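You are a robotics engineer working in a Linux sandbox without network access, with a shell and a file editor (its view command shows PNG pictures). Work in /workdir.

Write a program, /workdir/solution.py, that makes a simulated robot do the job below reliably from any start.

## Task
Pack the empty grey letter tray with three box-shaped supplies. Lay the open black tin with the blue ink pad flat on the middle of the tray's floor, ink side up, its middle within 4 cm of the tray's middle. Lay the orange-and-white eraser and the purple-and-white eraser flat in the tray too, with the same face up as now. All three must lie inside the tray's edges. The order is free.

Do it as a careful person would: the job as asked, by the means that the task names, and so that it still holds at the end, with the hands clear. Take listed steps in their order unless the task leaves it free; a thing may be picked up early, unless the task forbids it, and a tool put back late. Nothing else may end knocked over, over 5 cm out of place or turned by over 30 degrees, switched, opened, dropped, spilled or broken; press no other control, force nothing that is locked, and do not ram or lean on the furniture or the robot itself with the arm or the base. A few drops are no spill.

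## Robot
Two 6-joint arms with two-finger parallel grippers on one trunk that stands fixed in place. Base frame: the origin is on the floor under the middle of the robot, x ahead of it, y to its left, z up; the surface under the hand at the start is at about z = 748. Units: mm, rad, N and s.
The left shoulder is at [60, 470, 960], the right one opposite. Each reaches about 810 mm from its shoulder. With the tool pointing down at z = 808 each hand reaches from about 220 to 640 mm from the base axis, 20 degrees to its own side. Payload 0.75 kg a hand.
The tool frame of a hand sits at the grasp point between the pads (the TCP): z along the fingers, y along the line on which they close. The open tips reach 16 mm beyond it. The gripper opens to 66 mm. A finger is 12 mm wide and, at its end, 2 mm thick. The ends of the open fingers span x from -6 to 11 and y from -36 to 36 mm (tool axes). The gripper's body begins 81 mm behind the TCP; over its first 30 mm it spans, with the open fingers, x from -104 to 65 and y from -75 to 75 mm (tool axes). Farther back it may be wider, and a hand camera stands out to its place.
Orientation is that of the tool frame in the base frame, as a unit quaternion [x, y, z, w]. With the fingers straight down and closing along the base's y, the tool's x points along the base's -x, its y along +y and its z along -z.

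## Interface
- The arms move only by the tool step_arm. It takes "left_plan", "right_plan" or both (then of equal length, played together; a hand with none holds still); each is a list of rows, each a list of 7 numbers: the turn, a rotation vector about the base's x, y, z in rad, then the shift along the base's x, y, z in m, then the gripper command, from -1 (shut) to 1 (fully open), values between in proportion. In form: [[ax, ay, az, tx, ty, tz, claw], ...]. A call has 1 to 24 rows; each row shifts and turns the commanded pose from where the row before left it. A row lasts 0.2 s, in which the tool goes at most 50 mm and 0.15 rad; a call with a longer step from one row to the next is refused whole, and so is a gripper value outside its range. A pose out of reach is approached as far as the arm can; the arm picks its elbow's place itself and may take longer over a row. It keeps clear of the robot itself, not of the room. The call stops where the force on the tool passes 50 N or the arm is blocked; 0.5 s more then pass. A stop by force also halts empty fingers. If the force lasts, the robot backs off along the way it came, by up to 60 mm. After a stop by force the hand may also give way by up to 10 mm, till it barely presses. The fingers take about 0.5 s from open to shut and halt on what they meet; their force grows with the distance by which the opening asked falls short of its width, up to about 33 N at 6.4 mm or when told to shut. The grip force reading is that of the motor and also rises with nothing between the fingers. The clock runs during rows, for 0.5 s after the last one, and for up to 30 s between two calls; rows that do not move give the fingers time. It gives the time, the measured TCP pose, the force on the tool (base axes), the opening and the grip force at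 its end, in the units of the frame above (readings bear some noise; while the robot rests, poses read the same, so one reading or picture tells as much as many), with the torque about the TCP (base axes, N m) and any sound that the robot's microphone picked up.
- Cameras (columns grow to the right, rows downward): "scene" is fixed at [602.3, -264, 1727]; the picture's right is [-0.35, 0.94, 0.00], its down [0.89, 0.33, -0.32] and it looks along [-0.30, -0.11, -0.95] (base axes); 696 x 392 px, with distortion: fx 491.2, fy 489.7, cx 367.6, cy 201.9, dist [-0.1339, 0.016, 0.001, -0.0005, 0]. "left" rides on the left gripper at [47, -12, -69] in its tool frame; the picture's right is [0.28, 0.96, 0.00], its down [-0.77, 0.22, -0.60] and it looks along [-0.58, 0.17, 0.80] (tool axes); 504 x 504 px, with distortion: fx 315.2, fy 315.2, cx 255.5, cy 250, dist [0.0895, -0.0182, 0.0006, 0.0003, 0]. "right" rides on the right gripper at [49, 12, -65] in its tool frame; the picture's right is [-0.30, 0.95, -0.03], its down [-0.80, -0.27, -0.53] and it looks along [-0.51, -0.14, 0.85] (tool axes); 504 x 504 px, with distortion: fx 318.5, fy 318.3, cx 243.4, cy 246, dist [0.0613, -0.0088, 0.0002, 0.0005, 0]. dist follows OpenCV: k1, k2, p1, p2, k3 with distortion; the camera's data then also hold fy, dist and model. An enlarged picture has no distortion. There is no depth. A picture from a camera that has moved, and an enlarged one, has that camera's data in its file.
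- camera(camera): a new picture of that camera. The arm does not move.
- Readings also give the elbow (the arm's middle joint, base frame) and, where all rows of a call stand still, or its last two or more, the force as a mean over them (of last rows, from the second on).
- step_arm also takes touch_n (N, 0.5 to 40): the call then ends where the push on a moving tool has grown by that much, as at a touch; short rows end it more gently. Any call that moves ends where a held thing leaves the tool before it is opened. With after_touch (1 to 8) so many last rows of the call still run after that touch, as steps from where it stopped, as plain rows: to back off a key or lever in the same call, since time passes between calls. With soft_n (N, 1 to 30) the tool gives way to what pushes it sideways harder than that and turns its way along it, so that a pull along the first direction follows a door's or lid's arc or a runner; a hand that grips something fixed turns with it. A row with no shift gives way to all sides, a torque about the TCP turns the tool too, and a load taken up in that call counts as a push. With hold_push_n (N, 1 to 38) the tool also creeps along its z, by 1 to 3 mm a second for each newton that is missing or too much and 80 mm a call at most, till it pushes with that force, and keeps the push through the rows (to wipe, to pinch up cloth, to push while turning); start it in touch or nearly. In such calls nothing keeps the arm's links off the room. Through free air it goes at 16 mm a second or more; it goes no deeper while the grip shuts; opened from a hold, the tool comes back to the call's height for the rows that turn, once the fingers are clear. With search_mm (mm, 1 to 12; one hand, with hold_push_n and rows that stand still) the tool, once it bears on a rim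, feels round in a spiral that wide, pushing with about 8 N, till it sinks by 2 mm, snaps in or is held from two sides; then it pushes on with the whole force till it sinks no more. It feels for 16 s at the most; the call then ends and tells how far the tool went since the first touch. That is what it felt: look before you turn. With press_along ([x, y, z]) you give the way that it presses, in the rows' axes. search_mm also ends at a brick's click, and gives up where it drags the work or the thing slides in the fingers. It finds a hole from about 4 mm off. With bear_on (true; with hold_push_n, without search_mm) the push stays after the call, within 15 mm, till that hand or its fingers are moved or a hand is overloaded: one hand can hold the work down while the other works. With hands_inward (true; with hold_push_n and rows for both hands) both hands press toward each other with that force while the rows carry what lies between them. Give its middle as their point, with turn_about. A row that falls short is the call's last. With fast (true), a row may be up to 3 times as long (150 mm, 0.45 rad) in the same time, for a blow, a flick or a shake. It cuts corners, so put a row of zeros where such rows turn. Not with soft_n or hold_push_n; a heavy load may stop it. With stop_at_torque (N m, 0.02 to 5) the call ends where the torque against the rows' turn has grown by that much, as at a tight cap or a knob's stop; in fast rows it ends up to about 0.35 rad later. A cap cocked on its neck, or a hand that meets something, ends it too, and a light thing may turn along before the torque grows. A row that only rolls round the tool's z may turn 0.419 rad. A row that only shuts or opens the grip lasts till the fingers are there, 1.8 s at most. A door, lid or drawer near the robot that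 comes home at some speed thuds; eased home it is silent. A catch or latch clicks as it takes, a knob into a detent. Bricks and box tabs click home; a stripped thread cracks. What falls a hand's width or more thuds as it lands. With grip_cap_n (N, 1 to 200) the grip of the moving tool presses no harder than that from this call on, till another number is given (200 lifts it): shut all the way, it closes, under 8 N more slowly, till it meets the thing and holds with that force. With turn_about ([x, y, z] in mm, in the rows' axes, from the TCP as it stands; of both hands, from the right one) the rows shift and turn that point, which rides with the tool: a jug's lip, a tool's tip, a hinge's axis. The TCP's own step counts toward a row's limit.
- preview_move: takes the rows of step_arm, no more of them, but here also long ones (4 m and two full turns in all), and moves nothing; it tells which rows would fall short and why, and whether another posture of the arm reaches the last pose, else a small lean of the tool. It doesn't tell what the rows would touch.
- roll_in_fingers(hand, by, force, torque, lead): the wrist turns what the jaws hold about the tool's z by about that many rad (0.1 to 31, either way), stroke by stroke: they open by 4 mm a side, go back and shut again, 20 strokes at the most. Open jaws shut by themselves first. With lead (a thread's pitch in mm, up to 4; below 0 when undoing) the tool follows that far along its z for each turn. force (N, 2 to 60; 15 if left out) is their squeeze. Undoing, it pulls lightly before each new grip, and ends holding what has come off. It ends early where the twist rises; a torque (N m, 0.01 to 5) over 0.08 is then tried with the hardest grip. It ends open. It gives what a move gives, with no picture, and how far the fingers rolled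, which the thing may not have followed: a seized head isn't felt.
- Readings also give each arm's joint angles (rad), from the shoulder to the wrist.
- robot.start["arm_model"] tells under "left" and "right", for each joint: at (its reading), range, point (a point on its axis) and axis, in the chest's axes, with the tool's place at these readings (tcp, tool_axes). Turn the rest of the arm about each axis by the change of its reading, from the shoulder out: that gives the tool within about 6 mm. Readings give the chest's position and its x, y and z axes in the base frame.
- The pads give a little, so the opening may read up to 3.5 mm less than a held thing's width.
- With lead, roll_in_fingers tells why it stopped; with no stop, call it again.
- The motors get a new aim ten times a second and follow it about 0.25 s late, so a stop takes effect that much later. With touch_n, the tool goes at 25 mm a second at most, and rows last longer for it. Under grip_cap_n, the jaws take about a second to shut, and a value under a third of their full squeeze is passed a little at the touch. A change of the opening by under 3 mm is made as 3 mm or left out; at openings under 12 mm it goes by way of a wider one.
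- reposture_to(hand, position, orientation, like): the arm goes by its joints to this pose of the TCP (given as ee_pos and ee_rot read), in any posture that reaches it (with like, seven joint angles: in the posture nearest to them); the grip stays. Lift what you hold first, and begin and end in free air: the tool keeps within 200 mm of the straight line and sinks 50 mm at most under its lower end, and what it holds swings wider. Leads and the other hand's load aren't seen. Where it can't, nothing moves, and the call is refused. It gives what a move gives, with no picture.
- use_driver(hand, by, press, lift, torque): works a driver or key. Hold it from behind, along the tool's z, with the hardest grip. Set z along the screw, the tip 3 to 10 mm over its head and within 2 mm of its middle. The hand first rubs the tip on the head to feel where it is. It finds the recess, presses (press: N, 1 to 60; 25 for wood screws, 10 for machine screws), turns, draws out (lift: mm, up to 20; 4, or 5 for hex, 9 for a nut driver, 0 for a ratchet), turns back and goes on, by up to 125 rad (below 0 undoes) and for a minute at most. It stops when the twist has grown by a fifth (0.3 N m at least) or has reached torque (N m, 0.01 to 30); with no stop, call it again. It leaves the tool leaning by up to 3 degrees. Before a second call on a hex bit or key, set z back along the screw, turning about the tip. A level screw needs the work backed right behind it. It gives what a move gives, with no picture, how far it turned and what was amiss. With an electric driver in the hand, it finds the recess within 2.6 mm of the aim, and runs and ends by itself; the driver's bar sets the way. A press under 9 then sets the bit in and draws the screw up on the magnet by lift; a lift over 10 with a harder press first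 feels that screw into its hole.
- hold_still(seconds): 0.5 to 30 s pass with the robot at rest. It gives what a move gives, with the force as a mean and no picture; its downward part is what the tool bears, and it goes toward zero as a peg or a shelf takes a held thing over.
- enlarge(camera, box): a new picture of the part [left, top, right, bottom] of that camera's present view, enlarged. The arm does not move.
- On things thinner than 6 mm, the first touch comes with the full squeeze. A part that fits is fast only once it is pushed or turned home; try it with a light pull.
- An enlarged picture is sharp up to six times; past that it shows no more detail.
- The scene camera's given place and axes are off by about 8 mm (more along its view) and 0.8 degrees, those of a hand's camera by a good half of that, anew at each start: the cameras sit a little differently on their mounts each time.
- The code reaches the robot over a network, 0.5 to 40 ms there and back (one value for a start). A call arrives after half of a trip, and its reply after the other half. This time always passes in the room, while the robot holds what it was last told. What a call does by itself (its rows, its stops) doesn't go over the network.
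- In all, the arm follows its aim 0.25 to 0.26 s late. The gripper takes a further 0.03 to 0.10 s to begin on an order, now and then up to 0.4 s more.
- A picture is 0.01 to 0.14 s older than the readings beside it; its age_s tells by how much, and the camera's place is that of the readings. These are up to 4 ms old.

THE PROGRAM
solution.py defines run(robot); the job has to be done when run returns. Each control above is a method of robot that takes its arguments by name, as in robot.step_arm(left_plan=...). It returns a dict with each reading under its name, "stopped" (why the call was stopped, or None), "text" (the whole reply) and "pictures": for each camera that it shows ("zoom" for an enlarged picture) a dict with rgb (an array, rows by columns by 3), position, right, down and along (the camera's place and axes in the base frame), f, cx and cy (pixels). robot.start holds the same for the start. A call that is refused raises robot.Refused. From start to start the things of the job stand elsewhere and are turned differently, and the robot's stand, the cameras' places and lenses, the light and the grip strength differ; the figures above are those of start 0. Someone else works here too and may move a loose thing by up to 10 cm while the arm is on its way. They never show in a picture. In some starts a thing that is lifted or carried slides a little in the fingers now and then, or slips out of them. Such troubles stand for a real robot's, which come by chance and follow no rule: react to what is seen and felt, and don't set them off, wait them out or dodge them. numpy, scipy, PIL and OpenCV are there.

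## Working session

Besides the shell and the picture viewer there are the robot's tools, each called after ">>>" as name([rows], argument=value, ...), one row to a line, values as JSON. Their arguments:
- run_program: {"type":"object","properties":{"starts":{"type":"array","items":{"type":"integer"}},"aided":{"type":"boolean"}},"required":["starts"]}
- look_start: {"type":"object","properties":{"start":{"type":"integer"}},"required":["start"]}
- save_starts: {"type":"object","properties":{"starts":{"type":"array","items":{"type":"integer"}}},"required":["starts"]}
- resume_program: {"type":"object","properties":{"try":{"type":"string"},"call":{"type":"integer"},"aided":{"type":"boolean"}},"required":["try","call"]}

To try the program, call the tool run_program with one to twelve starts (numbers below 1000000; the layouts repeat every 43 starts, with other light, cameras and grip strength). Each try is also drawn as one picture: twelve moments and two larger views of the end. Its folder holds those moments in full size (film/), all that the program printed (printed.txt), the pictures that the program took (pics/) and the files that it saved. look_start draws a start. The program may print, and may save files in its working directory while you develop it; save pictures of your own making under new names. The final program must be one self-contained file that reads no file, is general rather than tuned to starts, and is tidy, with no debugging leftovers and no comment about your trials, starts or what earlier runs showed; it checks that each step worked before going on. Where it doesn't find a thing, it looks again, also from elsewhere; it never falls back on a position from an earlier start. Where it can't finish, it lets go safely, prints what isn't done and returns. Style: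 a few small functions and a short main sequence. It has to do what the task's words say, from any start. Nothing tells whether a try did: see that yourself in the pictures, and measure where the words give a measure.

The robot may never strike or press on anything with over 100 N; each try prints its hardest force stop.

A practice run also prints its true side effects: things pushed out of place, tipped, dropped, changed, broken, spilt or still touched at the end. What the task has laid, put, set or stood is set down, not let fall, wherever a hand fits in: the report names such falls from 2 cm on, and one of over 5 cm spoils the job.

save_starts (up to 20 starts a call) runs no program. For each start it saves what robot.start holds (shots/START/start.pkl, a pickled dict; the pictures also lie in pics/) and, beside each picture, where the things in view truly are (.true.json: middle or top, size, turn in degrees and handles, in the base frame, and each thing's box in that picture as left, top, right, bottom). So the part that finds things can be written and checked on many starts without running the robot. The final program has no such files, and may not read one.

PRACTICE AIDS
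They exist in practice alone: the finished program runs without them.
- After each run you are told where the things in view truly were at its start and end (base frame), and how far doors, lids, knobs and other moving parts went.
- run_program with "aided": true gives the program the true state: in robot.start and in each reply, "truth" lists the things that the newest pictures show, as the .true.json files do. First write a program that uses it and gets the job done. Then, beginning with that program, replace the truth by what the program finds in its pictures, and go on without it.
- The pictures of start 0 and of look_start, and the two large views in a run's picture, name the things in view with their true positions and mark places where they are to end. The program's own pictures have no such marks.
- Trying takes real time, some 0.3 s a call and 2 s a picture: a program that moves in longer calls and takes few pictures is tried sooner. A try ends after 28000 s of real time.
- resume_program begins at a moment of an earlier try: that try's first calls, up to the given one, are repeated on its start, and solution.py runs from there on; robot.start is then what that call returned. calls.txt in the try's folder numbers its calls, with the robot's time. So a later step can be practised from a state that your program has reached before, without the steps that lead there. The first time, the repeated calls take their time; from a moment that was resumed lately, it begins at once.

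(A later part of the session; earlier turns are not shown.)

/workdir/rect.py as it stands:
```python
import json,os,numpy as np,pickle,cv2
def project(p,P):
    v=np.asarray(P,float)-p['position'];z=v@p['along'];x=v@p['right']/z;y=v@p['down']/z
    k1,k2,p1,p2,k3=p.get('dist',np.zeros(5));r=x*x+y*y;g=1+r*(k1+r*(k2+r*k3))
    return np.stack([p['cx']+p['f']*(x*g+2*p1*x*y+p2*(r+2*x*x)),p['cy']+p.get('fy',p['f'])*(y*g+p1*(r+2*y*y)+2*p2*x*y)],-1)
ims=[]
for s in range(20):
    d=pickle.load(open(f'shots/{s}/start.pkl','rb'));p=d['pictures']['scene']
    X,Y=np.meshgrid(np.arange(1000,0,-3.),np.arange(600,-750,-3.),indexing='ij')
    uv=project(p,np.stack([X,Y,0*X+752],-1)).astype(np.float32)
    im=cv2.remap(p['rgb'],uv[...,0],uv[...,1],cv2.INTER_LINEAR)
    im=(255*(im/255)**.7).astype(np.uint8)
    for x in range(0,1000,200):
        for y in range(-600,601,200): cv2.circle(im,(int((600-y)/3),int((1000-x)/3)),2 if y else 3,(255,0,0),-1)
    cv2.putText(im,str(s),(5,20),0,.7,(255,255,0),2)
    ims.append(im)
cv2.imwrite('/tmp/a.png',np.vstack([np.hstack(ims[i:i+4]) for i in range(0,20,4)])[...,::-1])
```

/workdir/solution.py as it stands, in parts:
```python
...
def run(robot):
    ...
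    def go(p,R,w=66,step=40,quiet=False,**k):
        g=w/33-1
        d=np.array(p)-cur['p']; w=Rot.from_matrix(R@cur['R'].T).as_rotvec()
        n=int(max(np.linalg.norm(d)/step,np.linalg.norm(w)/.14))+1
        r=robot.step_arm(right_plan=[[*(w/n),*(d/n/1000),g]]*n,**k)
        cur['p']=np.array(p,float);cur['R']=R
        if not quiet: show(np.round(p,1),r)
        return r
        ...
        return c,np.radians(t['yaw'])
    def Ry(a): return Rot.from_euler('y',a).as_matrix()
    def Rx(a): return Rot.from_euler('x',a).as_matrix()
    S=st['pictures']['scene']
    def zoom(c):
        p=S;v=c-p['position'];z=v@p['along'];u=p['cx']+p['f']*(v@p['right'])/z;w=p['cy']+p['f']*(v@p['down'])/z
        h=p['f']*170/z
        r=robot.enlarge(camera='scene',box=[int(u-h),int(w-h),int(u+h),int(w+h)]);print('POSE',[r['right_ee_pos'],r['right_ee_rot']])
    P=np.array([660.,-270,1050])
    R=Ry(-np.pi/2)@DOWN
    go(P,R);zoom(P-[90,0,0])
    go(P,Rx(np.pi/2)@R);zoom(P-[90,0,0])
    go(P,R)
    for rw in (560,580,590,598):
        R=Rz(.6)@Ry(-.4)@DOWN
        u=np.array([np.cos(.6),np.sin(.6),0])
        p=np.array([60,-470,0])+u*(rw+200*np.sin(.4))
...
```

View /tmp/a.png

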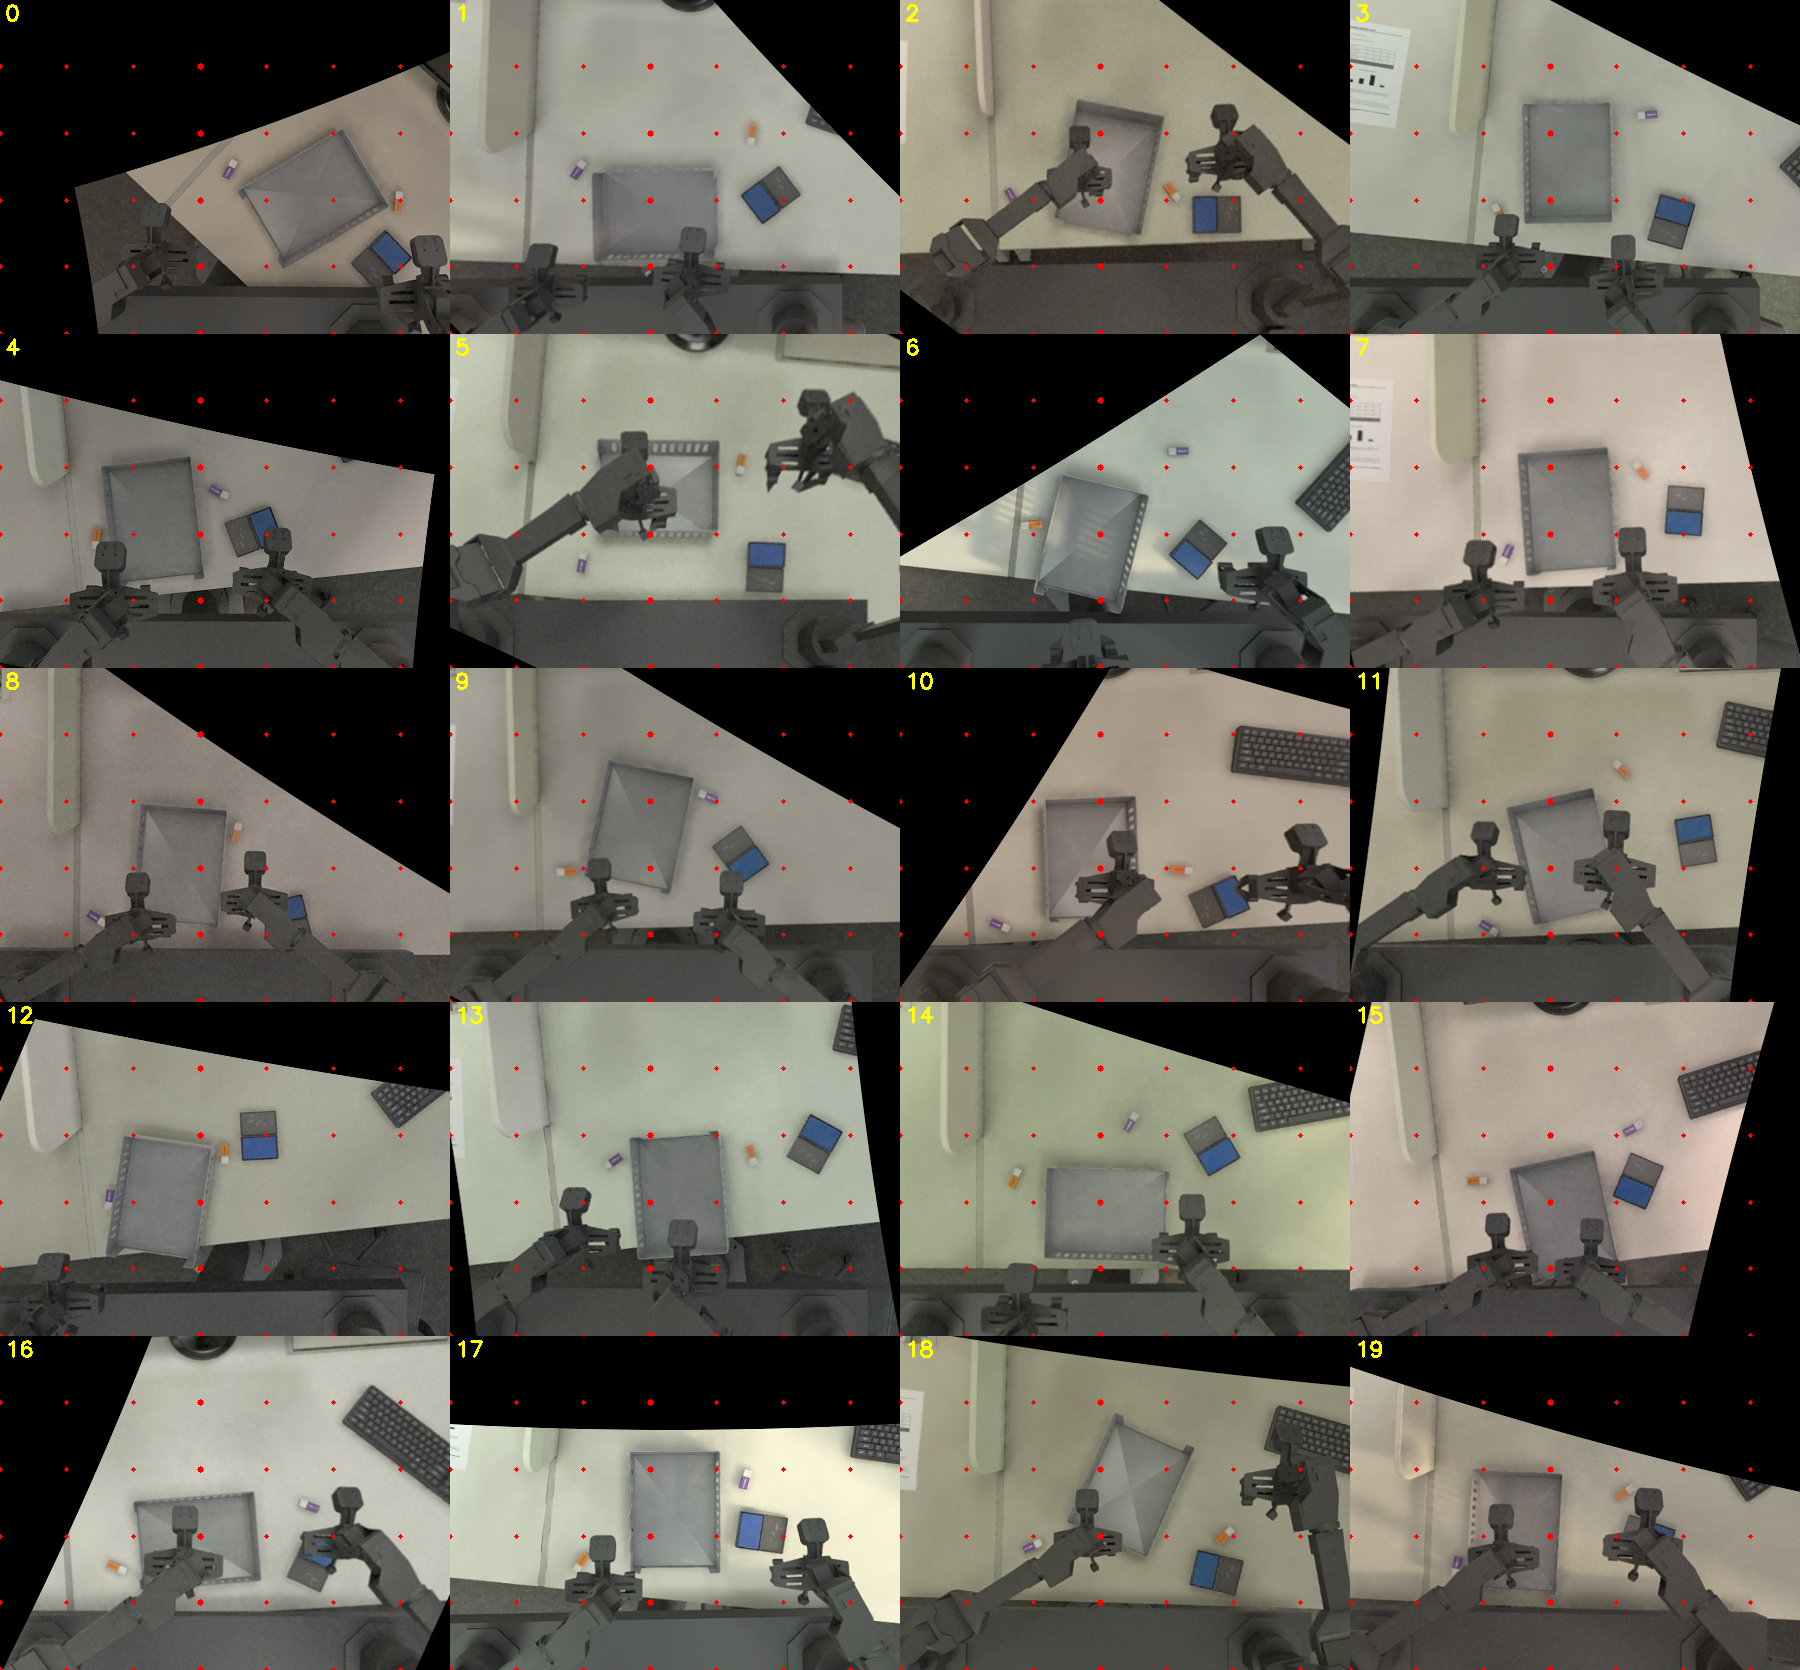

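```bash
cd /workdir; sed -i 's/P=np.array(\[660.,-270,1050\])/P=np.array([600.,-320,1080])/; s/\.6)/.15)/g' solution.py; cat > handshape.py <<'E'
import sys,json,glob,cv2,numpy as np
from scipy.spatial.transform import Rotation as Rot
exec(open('rect.py').read().split('ims=[]')[0])
d=sys.argv[1]
poses=[eval(l[5:]) for l in open(d+'/printed.txt') if l.startswith('POSE')]
ims=[]
for k,(f,(p,q)) in enumerate(zip(sorted(glob.glob(d+'/pics/*zoom.png')),poses)):
    c={a:np.array(b) for a,b in json.load(open(f[:-3]+'json')).items()}
    A,Z=np.meshgrid(np.arange(-170,170,.5),np.arange(-240,40,.5))
    P=np.stack([A*k,A*(1-k),Z],-1)@Rot.from_quat(q).as_matrix().T+p
    uv=project(c,P).astype(np.float32)
    im=cv2.remap(cv2.imread(f),uv[...,0],uv[...,1],cv2.INTER_CUBIC);im=(255*(im/255)**.6).astype(np.uint8)
    for a in range(-160,170,20):
        cv2.putText(im,str(a),(int((a+170)/.5)-12,12),0,.35,(0,255,255))
        for z in range(-220,40,20):
            cv2.circle(im,(int((a+170)/.5),int((z+240)/.5)),2,(0,0,255),-1);cv2.putText(im,str(z),(0,int((z+240)/.5)),0,.4,(0,255,255))
    ims.append(im)
cv2.imwrite('/tmp/b.png',np.hstack(ims))
E
```

```text
(no output)
```

>>> run_program(starts=[13], aided=true)

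```text
start 13: the program crashed; ended at 3 s after 2 calls; force stops 0; side effects: none; picture: runs/007_start13/film.png
truly, at the start (base frame, mm): ink pad middle [580.0, -470.0, 768.0], turned 61.0 degrees; out tray top [435.0, -81.0, 764.0], turned 94.0 degrees; eraser middle [548.0, -284.0, 765.0], turned -165.0 degrees; eraser middle [531.0, 127.0, 765.0], turned 126.0 degrees; out tray middle [435.0, -81.0, 792.0], turned 94.0 degrees
truly, at the end (base frame, mm): ink pad middle [580.0, -470.0, 768.0], turned 61.0 degrees; out tray top [435.0, -81.0, 764.0], turned 94.0 degrees; eraser middle [548.0, -284.0, 765.0], turned -165.0 degrees; eraser middle [531.0, 127.0, 765.0], turned 126.0 degrees; out tray middle [435.0, -81.0, 792.0], turned 94.0 degrees
[ 600. -320. 1080.] 2.9 [596.1, -319.5, 1076.7] [-13.5, -4.7, 0.6] 65.9 0.1 None
Traceback (most recent call last):
  File "solution.py", line 31, in run
    go(P,R);zoom(P-[90,0,0])
            ~~~~^^^^^^^^^^^^
  File "solution.py", line 28, in zoom
    r=robot.enlarge(camera='scene',box=[int(u-h),int(w-h),int(u+h),int(w+h)]);print('POSE',[r['right_ee_pos'],r['right_ee_rot']])
                                                                                            ~^^^^^^^^^^^^^^^^
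KeyError: 'right_ee_pos'
```

```bash
cd /workdir; d=$(ls -d runs/* | tail -1); python3 handshape.py $d
```

```text
Traceback (most recent call last):
  File "/workdir/handshape.py", line 18, in <module>
    cv2.imwrite('/tmp/b.png',np.hstack(ims))
                             ~~~~~~~~~^^^^^
ValueError: need at least one array to concatenate
```

View /tmp/b.png

```text
The path /tmp/b.png does not exist. Please provide a valid path.
```

```bash
cd /workdir; sed -i "s/;print('POSE'/;r=robot.hold_still(seconds=.5);print('POSE'/" solution.py
```

```text
(no output)
```

>>> run_program(starts=[13], aided=true)

```text
start 13: the program ran to its end; ended at 28 s after 27 calls; force stops 0; side effects: none; picture: runs/008_start13/film.png
truly, at the start (base frame, mm): ink pad middle [580.0, -470.0, 768.0], turned 61.0 degrees; out tray top [435.0, -81.0, 764.0], turned 94.0 degrees; eraser middle [548.0, -284.0, 765.0], turned -165.0 degrees; eraser middle [531.0, 127.0, 765.0], turned 126.0 degrees; out tray middle [435.0, -81.0, 792.0], turned 94.0 degrees
truly, at the end (base frame, mm): ink pad middle [580.0, -470.0, 768.0], turned 61.0 degrees; out tray top [435.0, -81.0, 764.0], turned 94.0 degrees; eraser middle [548.0, -284.0, 765.0], turned -165.0 degrees; eraser middle [531.0, 127.0, 765.0], turned 126.0 degrees; out tray middle [435.0, -81.0, 792.0], turned 94.0 degrees; keyboard middle [873.0, -751.0, 773.0], turned -103.0 degrees
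truly, parts that move: window monitor power button slides from 0 (shut) to 2 (open) mm: -0 at the start, -0 to -0 on the way, -0 at the end; window monitor input button slides from 0 (shut) to 2 (open) mm: -0 at the start, -0 to -0 on the way, -0 at the end; window monitor plus button slides from 0 (shut) to 2 (open) mm: -0 at the start, -0 to -0 on the way, -0 at the end; window monitor minus button slides from 0 (shut) to 2 (open) mm: -0 at the start, -0 to -0 on the way, -0 at the end
[ 600. -320. 1080.] 2.9 [596.1, -319.5, 1076.7] [-13.5, -4.7, 0.6] 65.9 0.1 None
POSE [[597.1, -319.3, 1076.7], [-0.008, 0.712, 0.005, 0.702]]
[ 600. -320. 1080.] 5.5 [599.1, -321.2, 1079.2] [-12.6, -6.3, -1.6] 65.9 0.0 None
POSE [[599.1, -321.3, 1079.2], [0.179, 0.689, 0.172, 0.681]]
[ 600. -320. 1080.] 9.4 [599.0, -317.9, 1078.2] [-8.6, -2.8, -0.8] 65.9 0.0 None
wrist radius 560
[ 690.7 -374.7  920. ] 12.0 [687.4, -372.4, 918.4] [-27.2, -3.3, -4.2] 65.9 0.0 None
[ 690.7 -374.7  870. ] 12.9 [689.3, -372.5, 873.8] [6.2, 1.7, 6.0] 65.9 0.1 None
[ 690.7 -374.7  860. ] 13.6 [688.6, -372.9, 863.7] [4.7, 1.4, 4.8] 65.9 0.0 None
[ 690.7 -374.7  850. ] 14.5 [688.9, -373.0, 853.6] [6.8, 1.3, 5.9] 65.9 0.1 None
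[ 690.7 -374.7  920. ] 15.6 [685.0, -374.1, 891.8] [-4.4, 0.3, -7.3] 65.9 0.1 None
[0.15, 0.866, 0.0, 0.801, 0.005, 1.134, -1.065]
wrist radius 580
[ 710.5 -371.7  920. ] 16.3 [707.3, -370.7, 917.5] [-31.3, -4.2, -5.3] 65.9 0.1 None
[ 710.5 -371.7  870. ] 17.2 [709.5, -370.3, 874.2] [6.9, 2.0, 4.7] 65.9 0.1 None
[ 710.5 -371.7  860. ] 17.9 [708.6, -370.6, 863.3] [7.0, 2.4, 5.2] 65.9 0.0 None
[ 710.5 -371.7  850. ] 18.7 [709.2, -370.3, 853.4] [5.9, 2.2, 5.7] 65.9 0.1 None
[ 710.5 -371.7  920. ] 19.6 [705.8, -371.1, 899.6] [-15.1, -1.5, -5.4] 65.9 0.1 None
[0.15, 0.997, 0.0, 0.527, 0.005, 1.264, -1.065]
wrist radius 590
[ 720.4 -370.2  920. ] 20.3 [715.3, -369.6, 918.5] [-13.9, -1.1, -0.5] 65.9 0.0 None
[ 720.4 -370.2  870. ] 21.2 [710.5, -370.3, 840.4] [36.0, 6.0, -3.2] 65.9 0.1 None
[ 720.4 -370.2  860. ] 22.0 [711.0, -370.3, 833.6] [37.5, 6.2, -2.8] 65.9 0.1 None
[ 720.4 -370.2  850. ] 22.7 [711.8, -370.1, 828.7] [24.1, 4.7, -2.5] 65.9 0.0 None
[ 720.4 -370.2  920. ] 23.6 [716.0, -369.5, 917.7] [-14.1, -1.4, 0.4] 65.9 0.0 None
[0.15, 1.101, 0.0, 0.267, 0.005, 1.388, -1.065]
wrist radius 598
[ 728.3 -369.   920. ] 24.3 [715.0, -369.4, 917.4] [-11.6, -1.8, 1.5] 65.9 0.0 None
[ 728.3 -369.   870. ] 25.3 [710.3, -370.4, 841.6] [39.2, 6.5, -3.0] 65.9 0.1 None
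[ 728.3 -369.   860. ] 26.0 [710.8, -370.4, 835.9] [35.3, 5.2, -1.0] 65.9 0.0 None
[ 728.3 -369.   850. ] 26.7 [711.2, -370.3, 830.9] [29.8, 5.7, -1.4] 65.9 0.1 None
[ 728.3 -369.   920. ] 27.6 [716.7, -369.4, 920.6] [-11.9, -0.8, 1.9] 65.9 0.0 None
[0.15, 1.105, 0.0, 0.253, 0.005, 1.391, -1.065]
```

```bash
cd /workdir; d=$(ls -d runs/* | tail -1); python3 handshape.py $d
```

```text
(no output)
```

View /tmp/b.png

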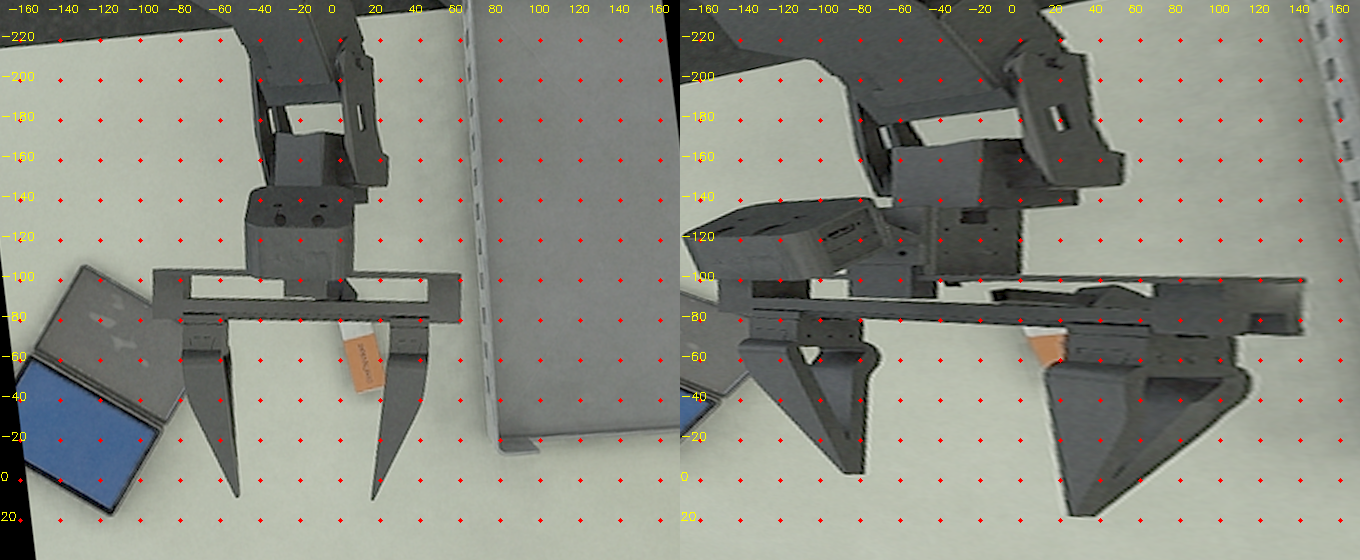

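```bash
cd /workdir; python3 - <<'E'
s=open('solution.py').read()
s=s[:s.index("    go(P,R);zoom")]
s+='''
    def txt(r): print([l for l in r['text'].split('\\n') if not l.startswith(('left','chest','right_e','right_f','right_g'))], [k for k in r if not k.startswith(('left','right_'))])
    txt(go(P,R))
    txt(go(P,Rx(np.pi/2)@R))
    txt(robot.step_arm(right_plan=[[0,0,0,0,0,0,1]]*3))
    txt(robot.step_arm(right_plan=[[0,0,0,0.04,0,0,1]]*9))
    txt(robot.step_arm(right_plan=[[0,0,0,-0.04,0,0,1]]*9))
    print(robot.camera(camera='right').keys())
'''
open('solution.py','w').write(s)
E
```

```text
(no output)
```

>>> run_program(starts=[13], aided=true)

```text
start 13: the program ran to its end; ended at 11 s after 6 calls; force stops 0; side effects: none; picture: runs/009_start13/film.png
truly, at the start (base frame, mm): ink pad middle [580.0, -470.0, 768.0], turned 61.0 degrees; out tray top [435.0, -81.0, 764.0], turned 94.0 degrees; eraser middle [548.0, -284.0, 765.0], turned -165.0 degrees; eraser middle [531.0, 127.0, 765.0], turned 126.0 degrees; out tray middle [435.0, -81.0, 792.0], turned 94.0 degrees
truly, at the end (base frame, mm): ink pad middle [580.0, -470.0, 768.0], turned 61.0 degrees; out tray top [435.0, -81.0, 764.0], turned 94.0 degrees; eraser middle [548.0, -284.0, 765.0], turned -165.0 degrees; eraser middle [531.0, 127.0, 765.0], turned 126.0 degrees; out tray middle [435.0, -81.0, 792.0], turned 94.0 degrees
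truly, parts that move: window monitor input button slides from 0 (shut) to 2 (open) mm: -0 at the start, -0 to -0 on the way, -0 at the end; window monitor plus button slides from 0 (shut) to 2 (open) mm: -0 at the start, -0 to -0 on the way, -0 at the end; window monitor power button slides from 0 (shut) to 2 (open) mm: -0 at the start, -0 to -0 on the way, -0 at the end; window monitor minus button slides from 0 (shut) to 2 (open) mm: -0 at the start, -0 to -0 on the way, -0 at the end; window monitor screen turns from 0 (shut) to 15 (open) degrees: 9 at the start, 9 to 9 on the way, 9 at the end
[ 600. -320. 1080.] 2.9 [596.4, -319.6, 1076.9] [-13.5, -4.8, 0.8] 65.9 0.1 None
['clock: 2.9', 'right_joint angles: [0.412, 0.19, 0.0, 1.951, -2.464, 0.663, 2.587]', "right joints allow a turn about the tool's z of: [0.349, -5.585]"] ['stopped', 'text', 'clock', "right joints allow a turn about the tool's z of", 'chest position', 'chest axes', 'truth', 'pictures']
[ 600. -320. 1080.] 4.5 [598.6, -321.8, 1079.5] [-12.6, -5.8, -0.9] 65.9 0.0 None
['clock: 4.5', 'right_joint angles: [0.415, 0.199, 0.0, 1.941, -2.44, 0.686, 3.061]', 'right hand out of reach, approached as far as the arm can: row 5 (row 5: joint 6 at its end (1 is at the shoulder); short by 1.0 mm and 0.105 rad)', "right joints allow a turn about the tool's z of: [0.0, -6.109]"] ['stopped', 'text', 'clock', 'right hand out of reach, approached as far as the arm can', "right joints allow a turn about the tool's z of", 'chest position', 'chest axes', 'truth', 'pictures']
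['clock: 5.6', 'right_mean force: [-12.7, -6.23, -0.82]', 'right_joint angles: [0.415, 0.199, 0.0, 1.939, -2.438, 0.686, 3.061]', "right joints allow a turn about the tool's z of: [0.0, -6.109]"] ['stopped', 'text', 'clock', "right joints allow a turn about the tool's z of", 'chest position', 'chest axes', 'truth', 'pictures']
['clock: 7.7', 'right_joint angles: [0.264, 1.138, 0.0, 0.288, -1.047, 0.311, 1.524]', 'right hand out of reach, approached as far as the arm can: row 6 (row 6: the arm is stretched; short by 7.0 mm and 0.0 rad)', "right joints allow a turn about the tool's z of: [1.745, -4.538]"] ['stopped', 'text', 'clock', 'right hand out of reach, approached as far as the arm can', "right joints allow a turn about the tool's z of", 'chest position', 'chest axes', 'truth', 'pictures']
['clock: 10.6', 'right_joint angles: [0.607, -0.096, 0.0, 2.327, -2.274, 0.85, 2.99]', "right joints allow a turn about the tool's z of: [0.0, -5.934]"] ['stopped', 'text', 'clock', "right joints allow a turn about the tool's z of", 'chest position', 'chest axes', 'truth', 'pictures']
dict_keys(['stopped', 'text', 'taken', 'truth', 'pictures'])
```

```bash
cd /workdir; cat > dims.py <<'E'
import json,cv2,numpy as np,pickle
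exec(open('rect.py').read().split('ims=[]')[0])
c=json.load(open('runs/002_start7/pics/003_zoom.json'))
K=np.array([[c['f'],0,c['cx']],[0,c['f'],c['cy']],[0,0,1]])
O=np.array([[55,-72,16.4],[-55,-72,16.4],[-55,-2,16.4],[55,-2,16.4]])
I=np.array([[63,94],[403,57],[396,261],[107,287.]])
ok,r,t=cv2.solvePnP(O,I,K,None);R=cv2.Rodrigues(r)[0];C=(-R.T@t).ravel();print(C)
def bp(u,z):
    d=R.T@np.linalg.inv(K)@[*u,1];return np.round(C+d*(z-C[2])/d[2],1)
for u in I: print('rim',bp(u,16.4))
for u in [(83,103),(384,71),(380,246),(119,270)]: print('pad',bp(u,13.5))
for u in [(146,415),(387,396)]: print('lid',bp(u,8.5))
tiles=[]
for s in range(20):
    d=pickle.load(open(f'shots/{s}/start.pkl','rb'));p=d['pictures']['scene']
    row=[]
    for t in json.load(open(f'shots/{s}/pics/000_scene.true.json'))['things']:
        if t['name'] in('eraser','ink pad'):
            a=np.radians(t['yaw']);X,Y=np.meshgrid(np.arange(-70,70.),np.arange(70,-70.,-1))
            if t['name']=='ink pad':Y-=37
            P=np.stack([t['centre'][0]+X*np.cos(a)-Y*np.sin(a),t['centre'][1]+X*np.sin(a)+Y*np.cos(a),0*X+t['foot_top_z'][1]],-1)
            uv=project(p,P).astype(np.float32);im=cv2.remap(p['rgb'],uv[...,0],uv[...,1],cv2.INTER_CUBIC)
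            h=(31,11) if t['name']=='eraser' else (50,30)
            cv2.rectangle(im,(70-h[0],70-h[1]),(70+h[0],70+h[1]),(0,255,0));row.append(im)
    tiles.append(np.vstack(row))
cv2.imwrite('/tmp/b.png',np.vstack([np.hstack(tiles[:10]),np.hstack(tiles[10:])])[...,::-1])
E
python3 dims.py
```

```text
[ -5.20082328 -90.48781886 212.52843176]
rim [ 54.9 -72.   16.4]
rim [-55.2 -72.3  16.4]
rim [-54.5  -1.7  16.4]
rim [54.8 -1.8 16.4]
pad [ 49.9 -68.3  13.5]
pad [-49.9 -68.4  13.5]
pad [-49.1  -7.1  13.5]
pad [49.7 -7.1 13.5]
lid [52.7 65.8  8.5]
lid [-53.9  65.9   8.5]
```

View /tmp/b.png

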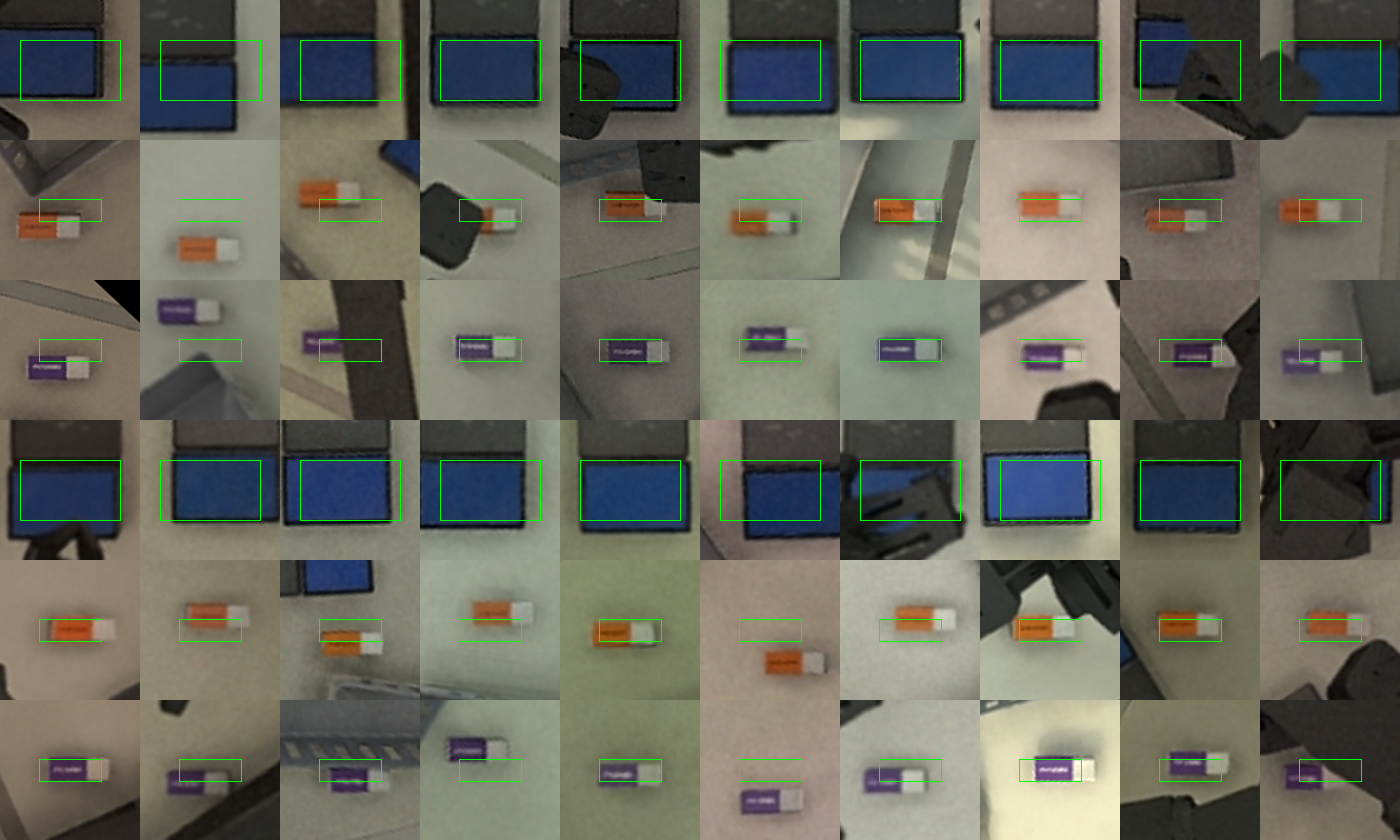

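```bash
cd /workdir; cat > col.py <<'E'
import pickle,cv2,numpy as np
R={'blue':(195,240,.45),'orange':(5,36,.5),'purple':(245,310,.27)}
out={k:[] for k in R}
for s in range(20):
    d=pickle.load(open(f'shots/{s}/start.pkl','rb'))
    for c,p in d['pictures'].items():
        hsv=cv2.cvtColor(cv2.GaussianBlur(p['rgb'].astype(np.float32)/255,(0,0),.8),cv2.COLOR_RGB2HSV)
        for k,(a,b,sm) in R.items():
            m=((hsv[...,0]>a)&(hsv[...,0]<b)&(hsv[...,1]>sm)&(hsv[...,1]*hsv[...,2]>.05)).astype(np.uint8)
            n,l,st,ce=cv2.connectedComponentsWithStats(m)
            for i in range(1,n):
                if st[i,4]<25: continue
                u,v=ce[i];ray=p['along']+p['right']*(u-p['cx'])/p['f']+p['down']*(v-p['cy'])/p['f']
                t=(762-p['position'][2])/ray[2];P=p['position']+t*ray
                if t<0 or not(100<P[0]<900 and -850<P[1]<600): continue
                area=st[i,4]*(t/p['f'])**2/abs(ray[2])
                out[k].append((*np.median(hsv[l==i],0),area,s,c,P[:2].round()))
for k,v in out.items():
    a=np.array([x[:4] for x in v]);print(k,len(a));print(np.percentile(a,[0,5,50,95,100],0).round(2).T)
    for x in v:
        if not (.5<x[3]/np.median(a[:,3])<1.7):print('   ',np.round(x[:4],2),x[4:])
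E
python3 -c "
import numpy as np; np.set_printoptions(suppress=True); exec(open('col.py').read())"
```

```text
blue 37
[[ 211.46  214.5   218.66  224.64  226.57]
 [   0.54    0.56    0.62    0.69    0.69]
 [   0.28    0.29    0.33    0.43    0.57]
 [  83.6  1260.18 6190.16 7019.51 7320.5 ]]
    [211.46   0.62   0.29  83.6 ] (6, 'right', array([ 373., -261.]))
    [ 222.32    0.58    0.29 2606.16] (8, 'scene', array([ 281., -282.]))
    [ 217.71    0.55    0.38 1369.74] (16, 'scene', array([ 330., -357.]))
    [222.45   0.58   0.29 821.92] (19, 'scene', array([ 417., -334.]))
orange 38
[[  18.43   18.94   22.25   28.39   29.53]
 [   0.58    0.6     0.72    0.83    0.87]
 [   0.44    0.49    0.55    0.68    0.76]
 [ 645.13  669.09  885.54 1081.03 1149.09]]
purple 35
[[250.13 255.67 273.73 294.   296.75]
 [  0.3    0.31   0.36   0.47   0.49]
 [  0.19   0.25   0.33   0.43   0.54]
 [100.2  169.07 560.57 816.18 828.94]]
    [273.43   0.31   0.33 267.68] (5, 'scene', array([301., 199.]))
    [255.85   0.33   0.35 179.92] (6, 'scene', array([ 640., -241.]))
    [255.24   0.34   0.36 190.36] (6, 'scene', array([ 651., -241.]))
    [271.89   0.42   0.19 100.2 ] (14, 'right', array([648., -78.]))
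    [270.91   0.49   0.33 143.74] (19, 'left', array([322., 297.]))
```

```bash
cd /workdir; mkdir -p parts; cat > parts/a_vision.py <<'E'
"""Pack the letter tray: the ink-pad tin on its middle, the two erasers beside it.

Lengths are in mm and angles in rad, in the base frame. A "place" is (x, y, z, yaw) of the middle
of a thing's underside; a "pose" is (x, y, z, yaw, pitch, roll) of the point between the fingertips.
"""
from dataclasses import dataclass
from itertools import product

import cv2
import numpy as np
from scipy.optimize import least_squares
from scipy.spatial.transform import Rotation

DESK_GUESS = 749.0
WORK_AREA = np.array([[130, -850], [860, 560]])
TRAY_HALF, FLOOR_HALF = np.array([127.5, 172.5]), np.array([120.0, 165.0])
TRAY_HEIGHT, FLOOR_HEIGHT = 65.0, 4.0
UP = np.array([0, 0, 1.0, 0, 0, 0])


@dataclass(frozen=True)
class Thing:
    name: str
    half: tuple         # half length and half width
    height: float
    colour: tuple       # lowest hue, highest hue and least saturation of its coloured patch
    patch: tuple        # middle (x, y), half sizes (x, y), bottom and top of that patch
    rest: tuple         # middle (x, y) and half sizes (x, y) of the remainder; +1 if light, -1 if dark


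TIN = Thing("ink pad", (55, 72), 16.5, (195, 237, 0.42), (0, -37, 50, 30.5, 13.5, 13.5), (0, 37, 55, 35, -1))
ORANGE = Thing("orange eraser", (31, 11), 12, (5, 39, 0.48), (-11.5, 0, 19.5, 11, 0, 12), (19.5, 0, 11.5, 11, 1))
PURPLE = Thing("purple eraser", (31, 11), 12, (240, 322, 0.22), ORANGE.patch, ORANGE.rest)
THINGS = (TIN, ORANGE, PURPLE)


# ---------------------------------------------------------------- plane geometry

def turned(xy, angle):
    xy = np.asarray(xy, float)
    c, s = np.cos(angle), np.sin(angle)
    return np.stack([c * xy[..., 0] - s * xy[..., 1], s * xy[..., 0] + c * xy[..., 1]], -1)


def to_base(place, xy):
    return place[..., :2] + turned(xy, place[..., 3])


def corners(half):
    return np.array([[1, 1], [-1, 1], [-1, -1], [1, -1]]) * half


def outside(place, half, points):
    """Signed distance of points from a rectangle: negative inside."""
    over = np.abs(turned(points[..., :2] - place[:2], -place[3])) - half
    return np.linalg.norm(np.maximum(over, 0), axis=-1) + np.minimum(over.max(-1), 0)


def apart(a, b):
    return np.linalg.norm(a[..., :2] - b[..., :2], axis=-1)


def wrapped(angle):
    return (angle + np.pi) % (2 * np.pi) - np.pi


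def at_height(xy, z):
    return np.concatenate([xy, np.full(xy.shape[:-1] + (1,), z)], -1)


# ---------------------------------------------------------------- vision

def project(pic, points):
    offset = points - pic["position"]
    depth = np.maximum(offset @ pic["along"], 1.0)
    x, y = offset @ pic["right"] / depth, offset @ pic["down"] / depth
    k1, k2 = pic.get("dist", (0, 0))[:2]
    r2 = np.minimum(x * x + y * y, 1.5)
    gain = 1 + k1 * r2 + k2 * r2 * r2
    return np.stack([pic["cx"] + pic["f"] * x * gain, pic["cy"] + pic.get("fy", pic["f"]) * y * gain], -1)


def onto_plane(pic, pixels, z):
    matrix = np.array([[pic["f"], 0, pic["cx"]], [0, pic.get("fy", pic["f"]), pic["cy"]], [0, 0, 1]])
    flat = cv2.undistortPoints(pixels[:, None].astype(float), matrix, np.array(pic.get("dist", np.zeros(5))))
    rays = flat[:, 0] @ np.array([pic["right"], pic["down"]]) + pic["along"]
    lengths = (z - pic["position"][2]) / np.minimum(rays[:, 2:], -0.05)
    return pic["position"][:2] + rays[:, :2] * lengths


def log_colours(pic, xy, z):
    """Logarithm of the picture's colours at a grid of points on a level plane."""
    pixels = project(pic, at_height(xy, z)).astype(np.float32)
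    image = cv2.GaussianBlur(np.log(pic["rgb"].astype(np.float32) + 20), (0, 0), 0.7)
    return cv2.remap(image, pixels, None, cv2.INTER_LINEAR, borderMode=cv2.BORDER_REPLICATE)


def colour_blobs(pic, thing):
    smooth = cv2.GaussianBlur(pic["rgb"].astype(np.float32) / 255, (0, 0), 1.0)
    hue, saturation, value = cv2.split(cv2.cvtColor(smooth, cv2.COLOR_RGB2HSV))
    low, high, least = thing.colour
    mask = (hue > low) & (hue < high) & (saturation > least) & (saturation * value > 0.035)
    mask = cv2.morphologyEx(mask.astype(np.uint8), cv2.MORPH_CLOSE, np.ones((5, 5)))
    mask = cv2.morphologyEx(mask, cv2.MORPH_OPEN, np.ones((3, 3)))
    return [c[:, 0] for c in cv2.findContours(mask, cv2.RETR_EXTERNAL, cv2.CHAIN_APPROX_NONE)[0] if len(c) > 14]


def fit_patch(thing, outline, clear, eye, guesses):
    """Fit the silhouette of the coloured patch to an outline, of which only the clear points are
    its own edge. Returns the patch's (x, y, scale, yaw) and the mean misfit."""
    shrink = eye[2] / (eye[2] + thing.patch[5] - thing.patch[4])
    bearing = np.arctan2(*(outline.mean(0) - eye[:2])[::-1])

    def misfit(fit, guess):
        top = to_base(fit, corners(thing.patch[2:4]) * fit[2])
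        hull = np.vstack([top, eye[:2] + (top - eye[:2]) * shrink])
        normals = turned([1, 0], np.r_[fit[3] + np.arange(4) * np.pi / 2, bearing + np.pi / 2, bearing - np.pi / 2])
        gaps = (outline @ normals.T - (hull @ normals.T).max(0)).max(1)
        return np.r_[np.where(clear, gaps, np.maximum(gaps, 0)), (fit - guess) * [0.03, 0.03, 60, 0.3]]

    best = min((least_squares(misfit, g, args=(g,), loss="soft_l1", x_scale=[1, 1, 0.03, 0.03], max_nfev=30)
                for g in guesses), key=lambda result: result.cost)
    return best.x, np.abs(best.fun[:-4]).mean()


def rest_contrast(pic, thing, place):
    """How well the lid or the white end stands out where this place puts it."""
    ring = turned([1, 0], np.arange(32) * np.pi / 16)
    ring = ring[ring @ np.sign(thing.rest[:2]) > -0.5]
    ring /= np.abs(ring).max(1, keepdims=True)
    rings = np.array([thing.rest[:2] + ring * np.add(thing.rest[2:4], grow) for grow in (-4, 6)])
    inner, outer = log_colours(pic, to_base(place, rings), place[2] + 10).mean(-1)
    return thing.rest[4] * np.clip(inner - outer, -0.3, 0.3).mean()


def find_thing(pic, thing, z, hidden=None, expected=None):
    """The place of a thing that lies at height z, or None. hidden masks the fingers."""
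    free = np.ones(pic["rgb"].shape[:2], np.uint8) if hidden is None else 1 - hidden
    free = cv2.erode(free, np.ones((5, 5)), borderValue=0)
    top, found = z + thing.patch[5], []
    for blob in colour_blobs(pic, thing):
        blob = blob[::max(1, len(blob) // 70)]
        outline, clear = onto_plane(pic, blob, top), free[blob[:, 1], blob[:, 0]] > 0
        middle = outline.mean(0)
        share = cv2.contourArea(cv2.convexHull(outline.astype(np.float32))) / (4 * np.prod(thing.patch[2:4]))
        if not 0.25 < share < 2.8 or np.any(middle < WORK_AREA[0]) or np.any(middle > WORK_AREA[1]):
            continue
        guesses = [np.array([*middle, 1, yaw]) for yaw in np.arange(4) * np.pi / 4]
        if expected is not None and clear.mean() < 0.7:
            guesses = [np.array([*to_base(expected, thing.patch[:2]), 1, expected[3]])]
        fit, misfit = fit_patch(thing, outline, clear, pic["position"] - [0, 0, top], guesses)
        if misfit < 3 and 0.6 < fit[2] < 1.35:
            found.append((misfit + 10 * abs(fit[2] - 1), fit))
    if not found:
        return None
    fit = min(found, key=lambda entry: entry[0])[1]
    ways = [np.array([*(fit[:2] - turned(thing.patch[:2], yaw)), z, wrapped(yaw)]) for yaw in (fit[3], fit[3] + np.pi)]
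    if expected is not None:
        return max(ways, key=lambda place: np.cos(place[3] - expected[3]))
    return max(ways, key=lambda place: rest_contrast(pic, thing, place))


def find_tray(pic, desk):
    """The tray's place and how well it fits (0 to 1), from the straight edges of its rim and foot."""
    cell, margin = 2.5, 88
    grid = np.stack(np.mgrid[-20:940:cell, -760:620:cell], -1)
    rows, columns = np.array(grid.shape[:2]) - 2 * margin
    slopes = [np.stack(np.gradient(cv2.GaussianBlur(log_colours(pic, grid, desk + h), (0, 0), 0.8), axis=(0, 1)), -1)
              for h in (TRAY_HEIGHT, FLOOR_HEIGHT)]
    tensors = [np.einsum("rcki,rckj->rcij", s, s).reshape(*grid.shape[:2], 4) for s in slopes]
    tensors = [t / (t[..., :1] + t[..., 3:] + 0.03 ** 2) for t in tensors]

    def sides(tensor, half, yaw):
        normal = turned([0, 1], yaw)
        across = tensor @ (2 * np.outer(normal, normal) - np.eye(2)).ravel().astype(np.float32)
        edges = np.maximum(across, 0), np.maximum(-across, 0)
        ends = turned(corners(half), yaw) / cell + margin
        return [sum(edges[k % 2][r:r + rows, c:c + columns]
                    for r, c in np.rint(np.linspace(ends[k], ends[(k + 1) % 4], 18)[1:-1]).astype(int)) / 16
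                for k in range(4)]

    best = (None, 0.0)
    for yaw in np.radians(np.arange(0, 180, 1.5)):
        rim, foot = sides(tensors[0], TRAY_HALF - 1, yaw), sides(tensors[1], FLOOR_HALF + 3, yaw)
        for front in (0, 2):
            each = [foot[k] if k == front else 0.6 * np.maximum(rim[k], foot[k]) + 0.2 * (rim[k] + foot[k])
                    for k in range(4)]
            score = (sum(each) + np.minimum.reduce(each)) / 5
            r, c = np.unravel_index(score.argmax(), score.shape)
            if score[r, c] > best[1]:
                best = (np.array([*grid[r + margin, c + margin], desk, yaw]), score[r, c])
    return best
E
cat > tv.py <<'E'
import pickle,json,time,sys,os
exec(open('parts/a_vision.py').read())
np.set_printoptions(suppress=True,precision=0)
for s in (map(int,sys.argv[1:]) if sys.argv[1:] else range(20)):
    d=pickle.load(open(f'shots/{s}/start.pkl','rb'));p=d['pictures']['scene']
    T=[t for t in json.load(open(f'shots/{s}/pics/000_scene.true.json'))['things'] if 'centre' in t]
    o=f'{s:3d}'
    for th,t in zip(THINGS,T):
        f=find_thing(p,th,749)
        o+=' | none' if f is None else f" | {f[0]-t['centre'][0]:4.0f}{f[1]-t['centre'][1]:4.0f} a{np.degrees(wrapped(f[3]-np.radians(t['yaw']))):4.0f}"
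    t0=time.time();f,sc=find_tray(p,749);t=T[3]
    o+=f" | tray {f[0]-t['centre'][0]:4.0f}{f[1]-t['centre'][1]:4.0f} a{np.degrees(wrapped(2*(f[3]-np.radians(t['yaw'])))/2):4.0f} sc {sc:.2f} {time.time()-t0:.1f}s"
    print(o)
E
python3 tv.py
```

```text
  0 |  -26 -13 a  -0 |  -24 -15 a  -1 |  -19  -9 a   0 | tray  -18 -10 a  -1 sc 0.81 0.5s
  1 |    6  38 a   0 |    5  40 a  -2 |    2  49 a   4 | tray   29  41 a  -1 sc 0.62 0.4s
  2 |   32  -5 a   1 |   30  -4 a   3 |   22   0 a   6 | tray   26   0 a   2 sc 0.68 0.4s
  3 |   -6  -7 a  -0 | none |   20 -17 a -96 | tray   -1  -4 a  -1 sc 0.81 0.4s
  4 | none |   -7  -4 a  -0 |   -5  -7 a  -0 | tray  -10  -8 a   0 sc 0.80 0.4s
  5 |   10   9 a   1 |   32   6 a 165 |   12   9 a  -6 | tray   10  14 a  -1 sc 0.54 0.4s
  6 |    3  -2 a   0 |    1  -4 a  -2 |   -1  -4 a   1 | tray   -4  -3 a   1 sc 0.82 0.4s
  7 |   -4   5 a  -0 |   -1   5 a  -2 |   20   8 a-167 | tray   -6   9 a  -0 sc 0.87 0.4s
  8 |   22  15 a -99 |  -16  -7 a  -4 |  -12 -10 a   0 | tray   -5 -10 a  -0 sc 0.65 0.4s
  9 |    4 -23 a  -1 |    3 -19 a  -5 |    3 -22 a  -1 | tray   -4 -22 a   0 sc 0.82 0.4s
 10 |   -4 -20 a   2 |   -1 -20 a  -3 |   -4  -8 a  -1 | tray    0 -12 a  -1 sc 0.66 0.5s
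 11 |   -5  14 a  -0 |   -2  18 a   4 | none | tray   -4  15 a   1 sc 0.72 0.4s
 12 |    0  15 a   1 |   -3  14 a   0 |  -10  14 a  -3 | tray  -12  16 a   0 sc 0.72 0.5s
 13 |   -6 -21 a  -0 |   -7 -19 a  -4 |    2 -34 a 174 | tray   -8 -14 a   0 sc 0.76 0.4s
 14 |   -3  -9 a   0 |   -9   3 a   2 | none | tray  -10   0 a   0 sc 0.66 0.4s
 15 |  -21 -18 a   1 |  -29 -22 a   3 |  -35   4 a 173 | tray  -22 -18 a   1 sc 0.69 0.5s
 16 | none |    4 -17 a  -1 |    3 -21 a   1 | tray    4 -13 a  -0 sc 0.75 0.4s
 17 |   14  -6 a   2 |    2  -5 a   3 |   15  -3 a   2 | tray    4  -4 a   1 sc 0.86 0.4s
 18 |    5   3 a  -0 |    4   4 a   0 |   10  -3 a  -2 | tray    6  -5 a  -1 sc 0.63 0.4s
 19 | none |   12  -4 a   1 |   15   7 a  -1 | tray   16   6 a  -1 sc 0.68 0.5s
```

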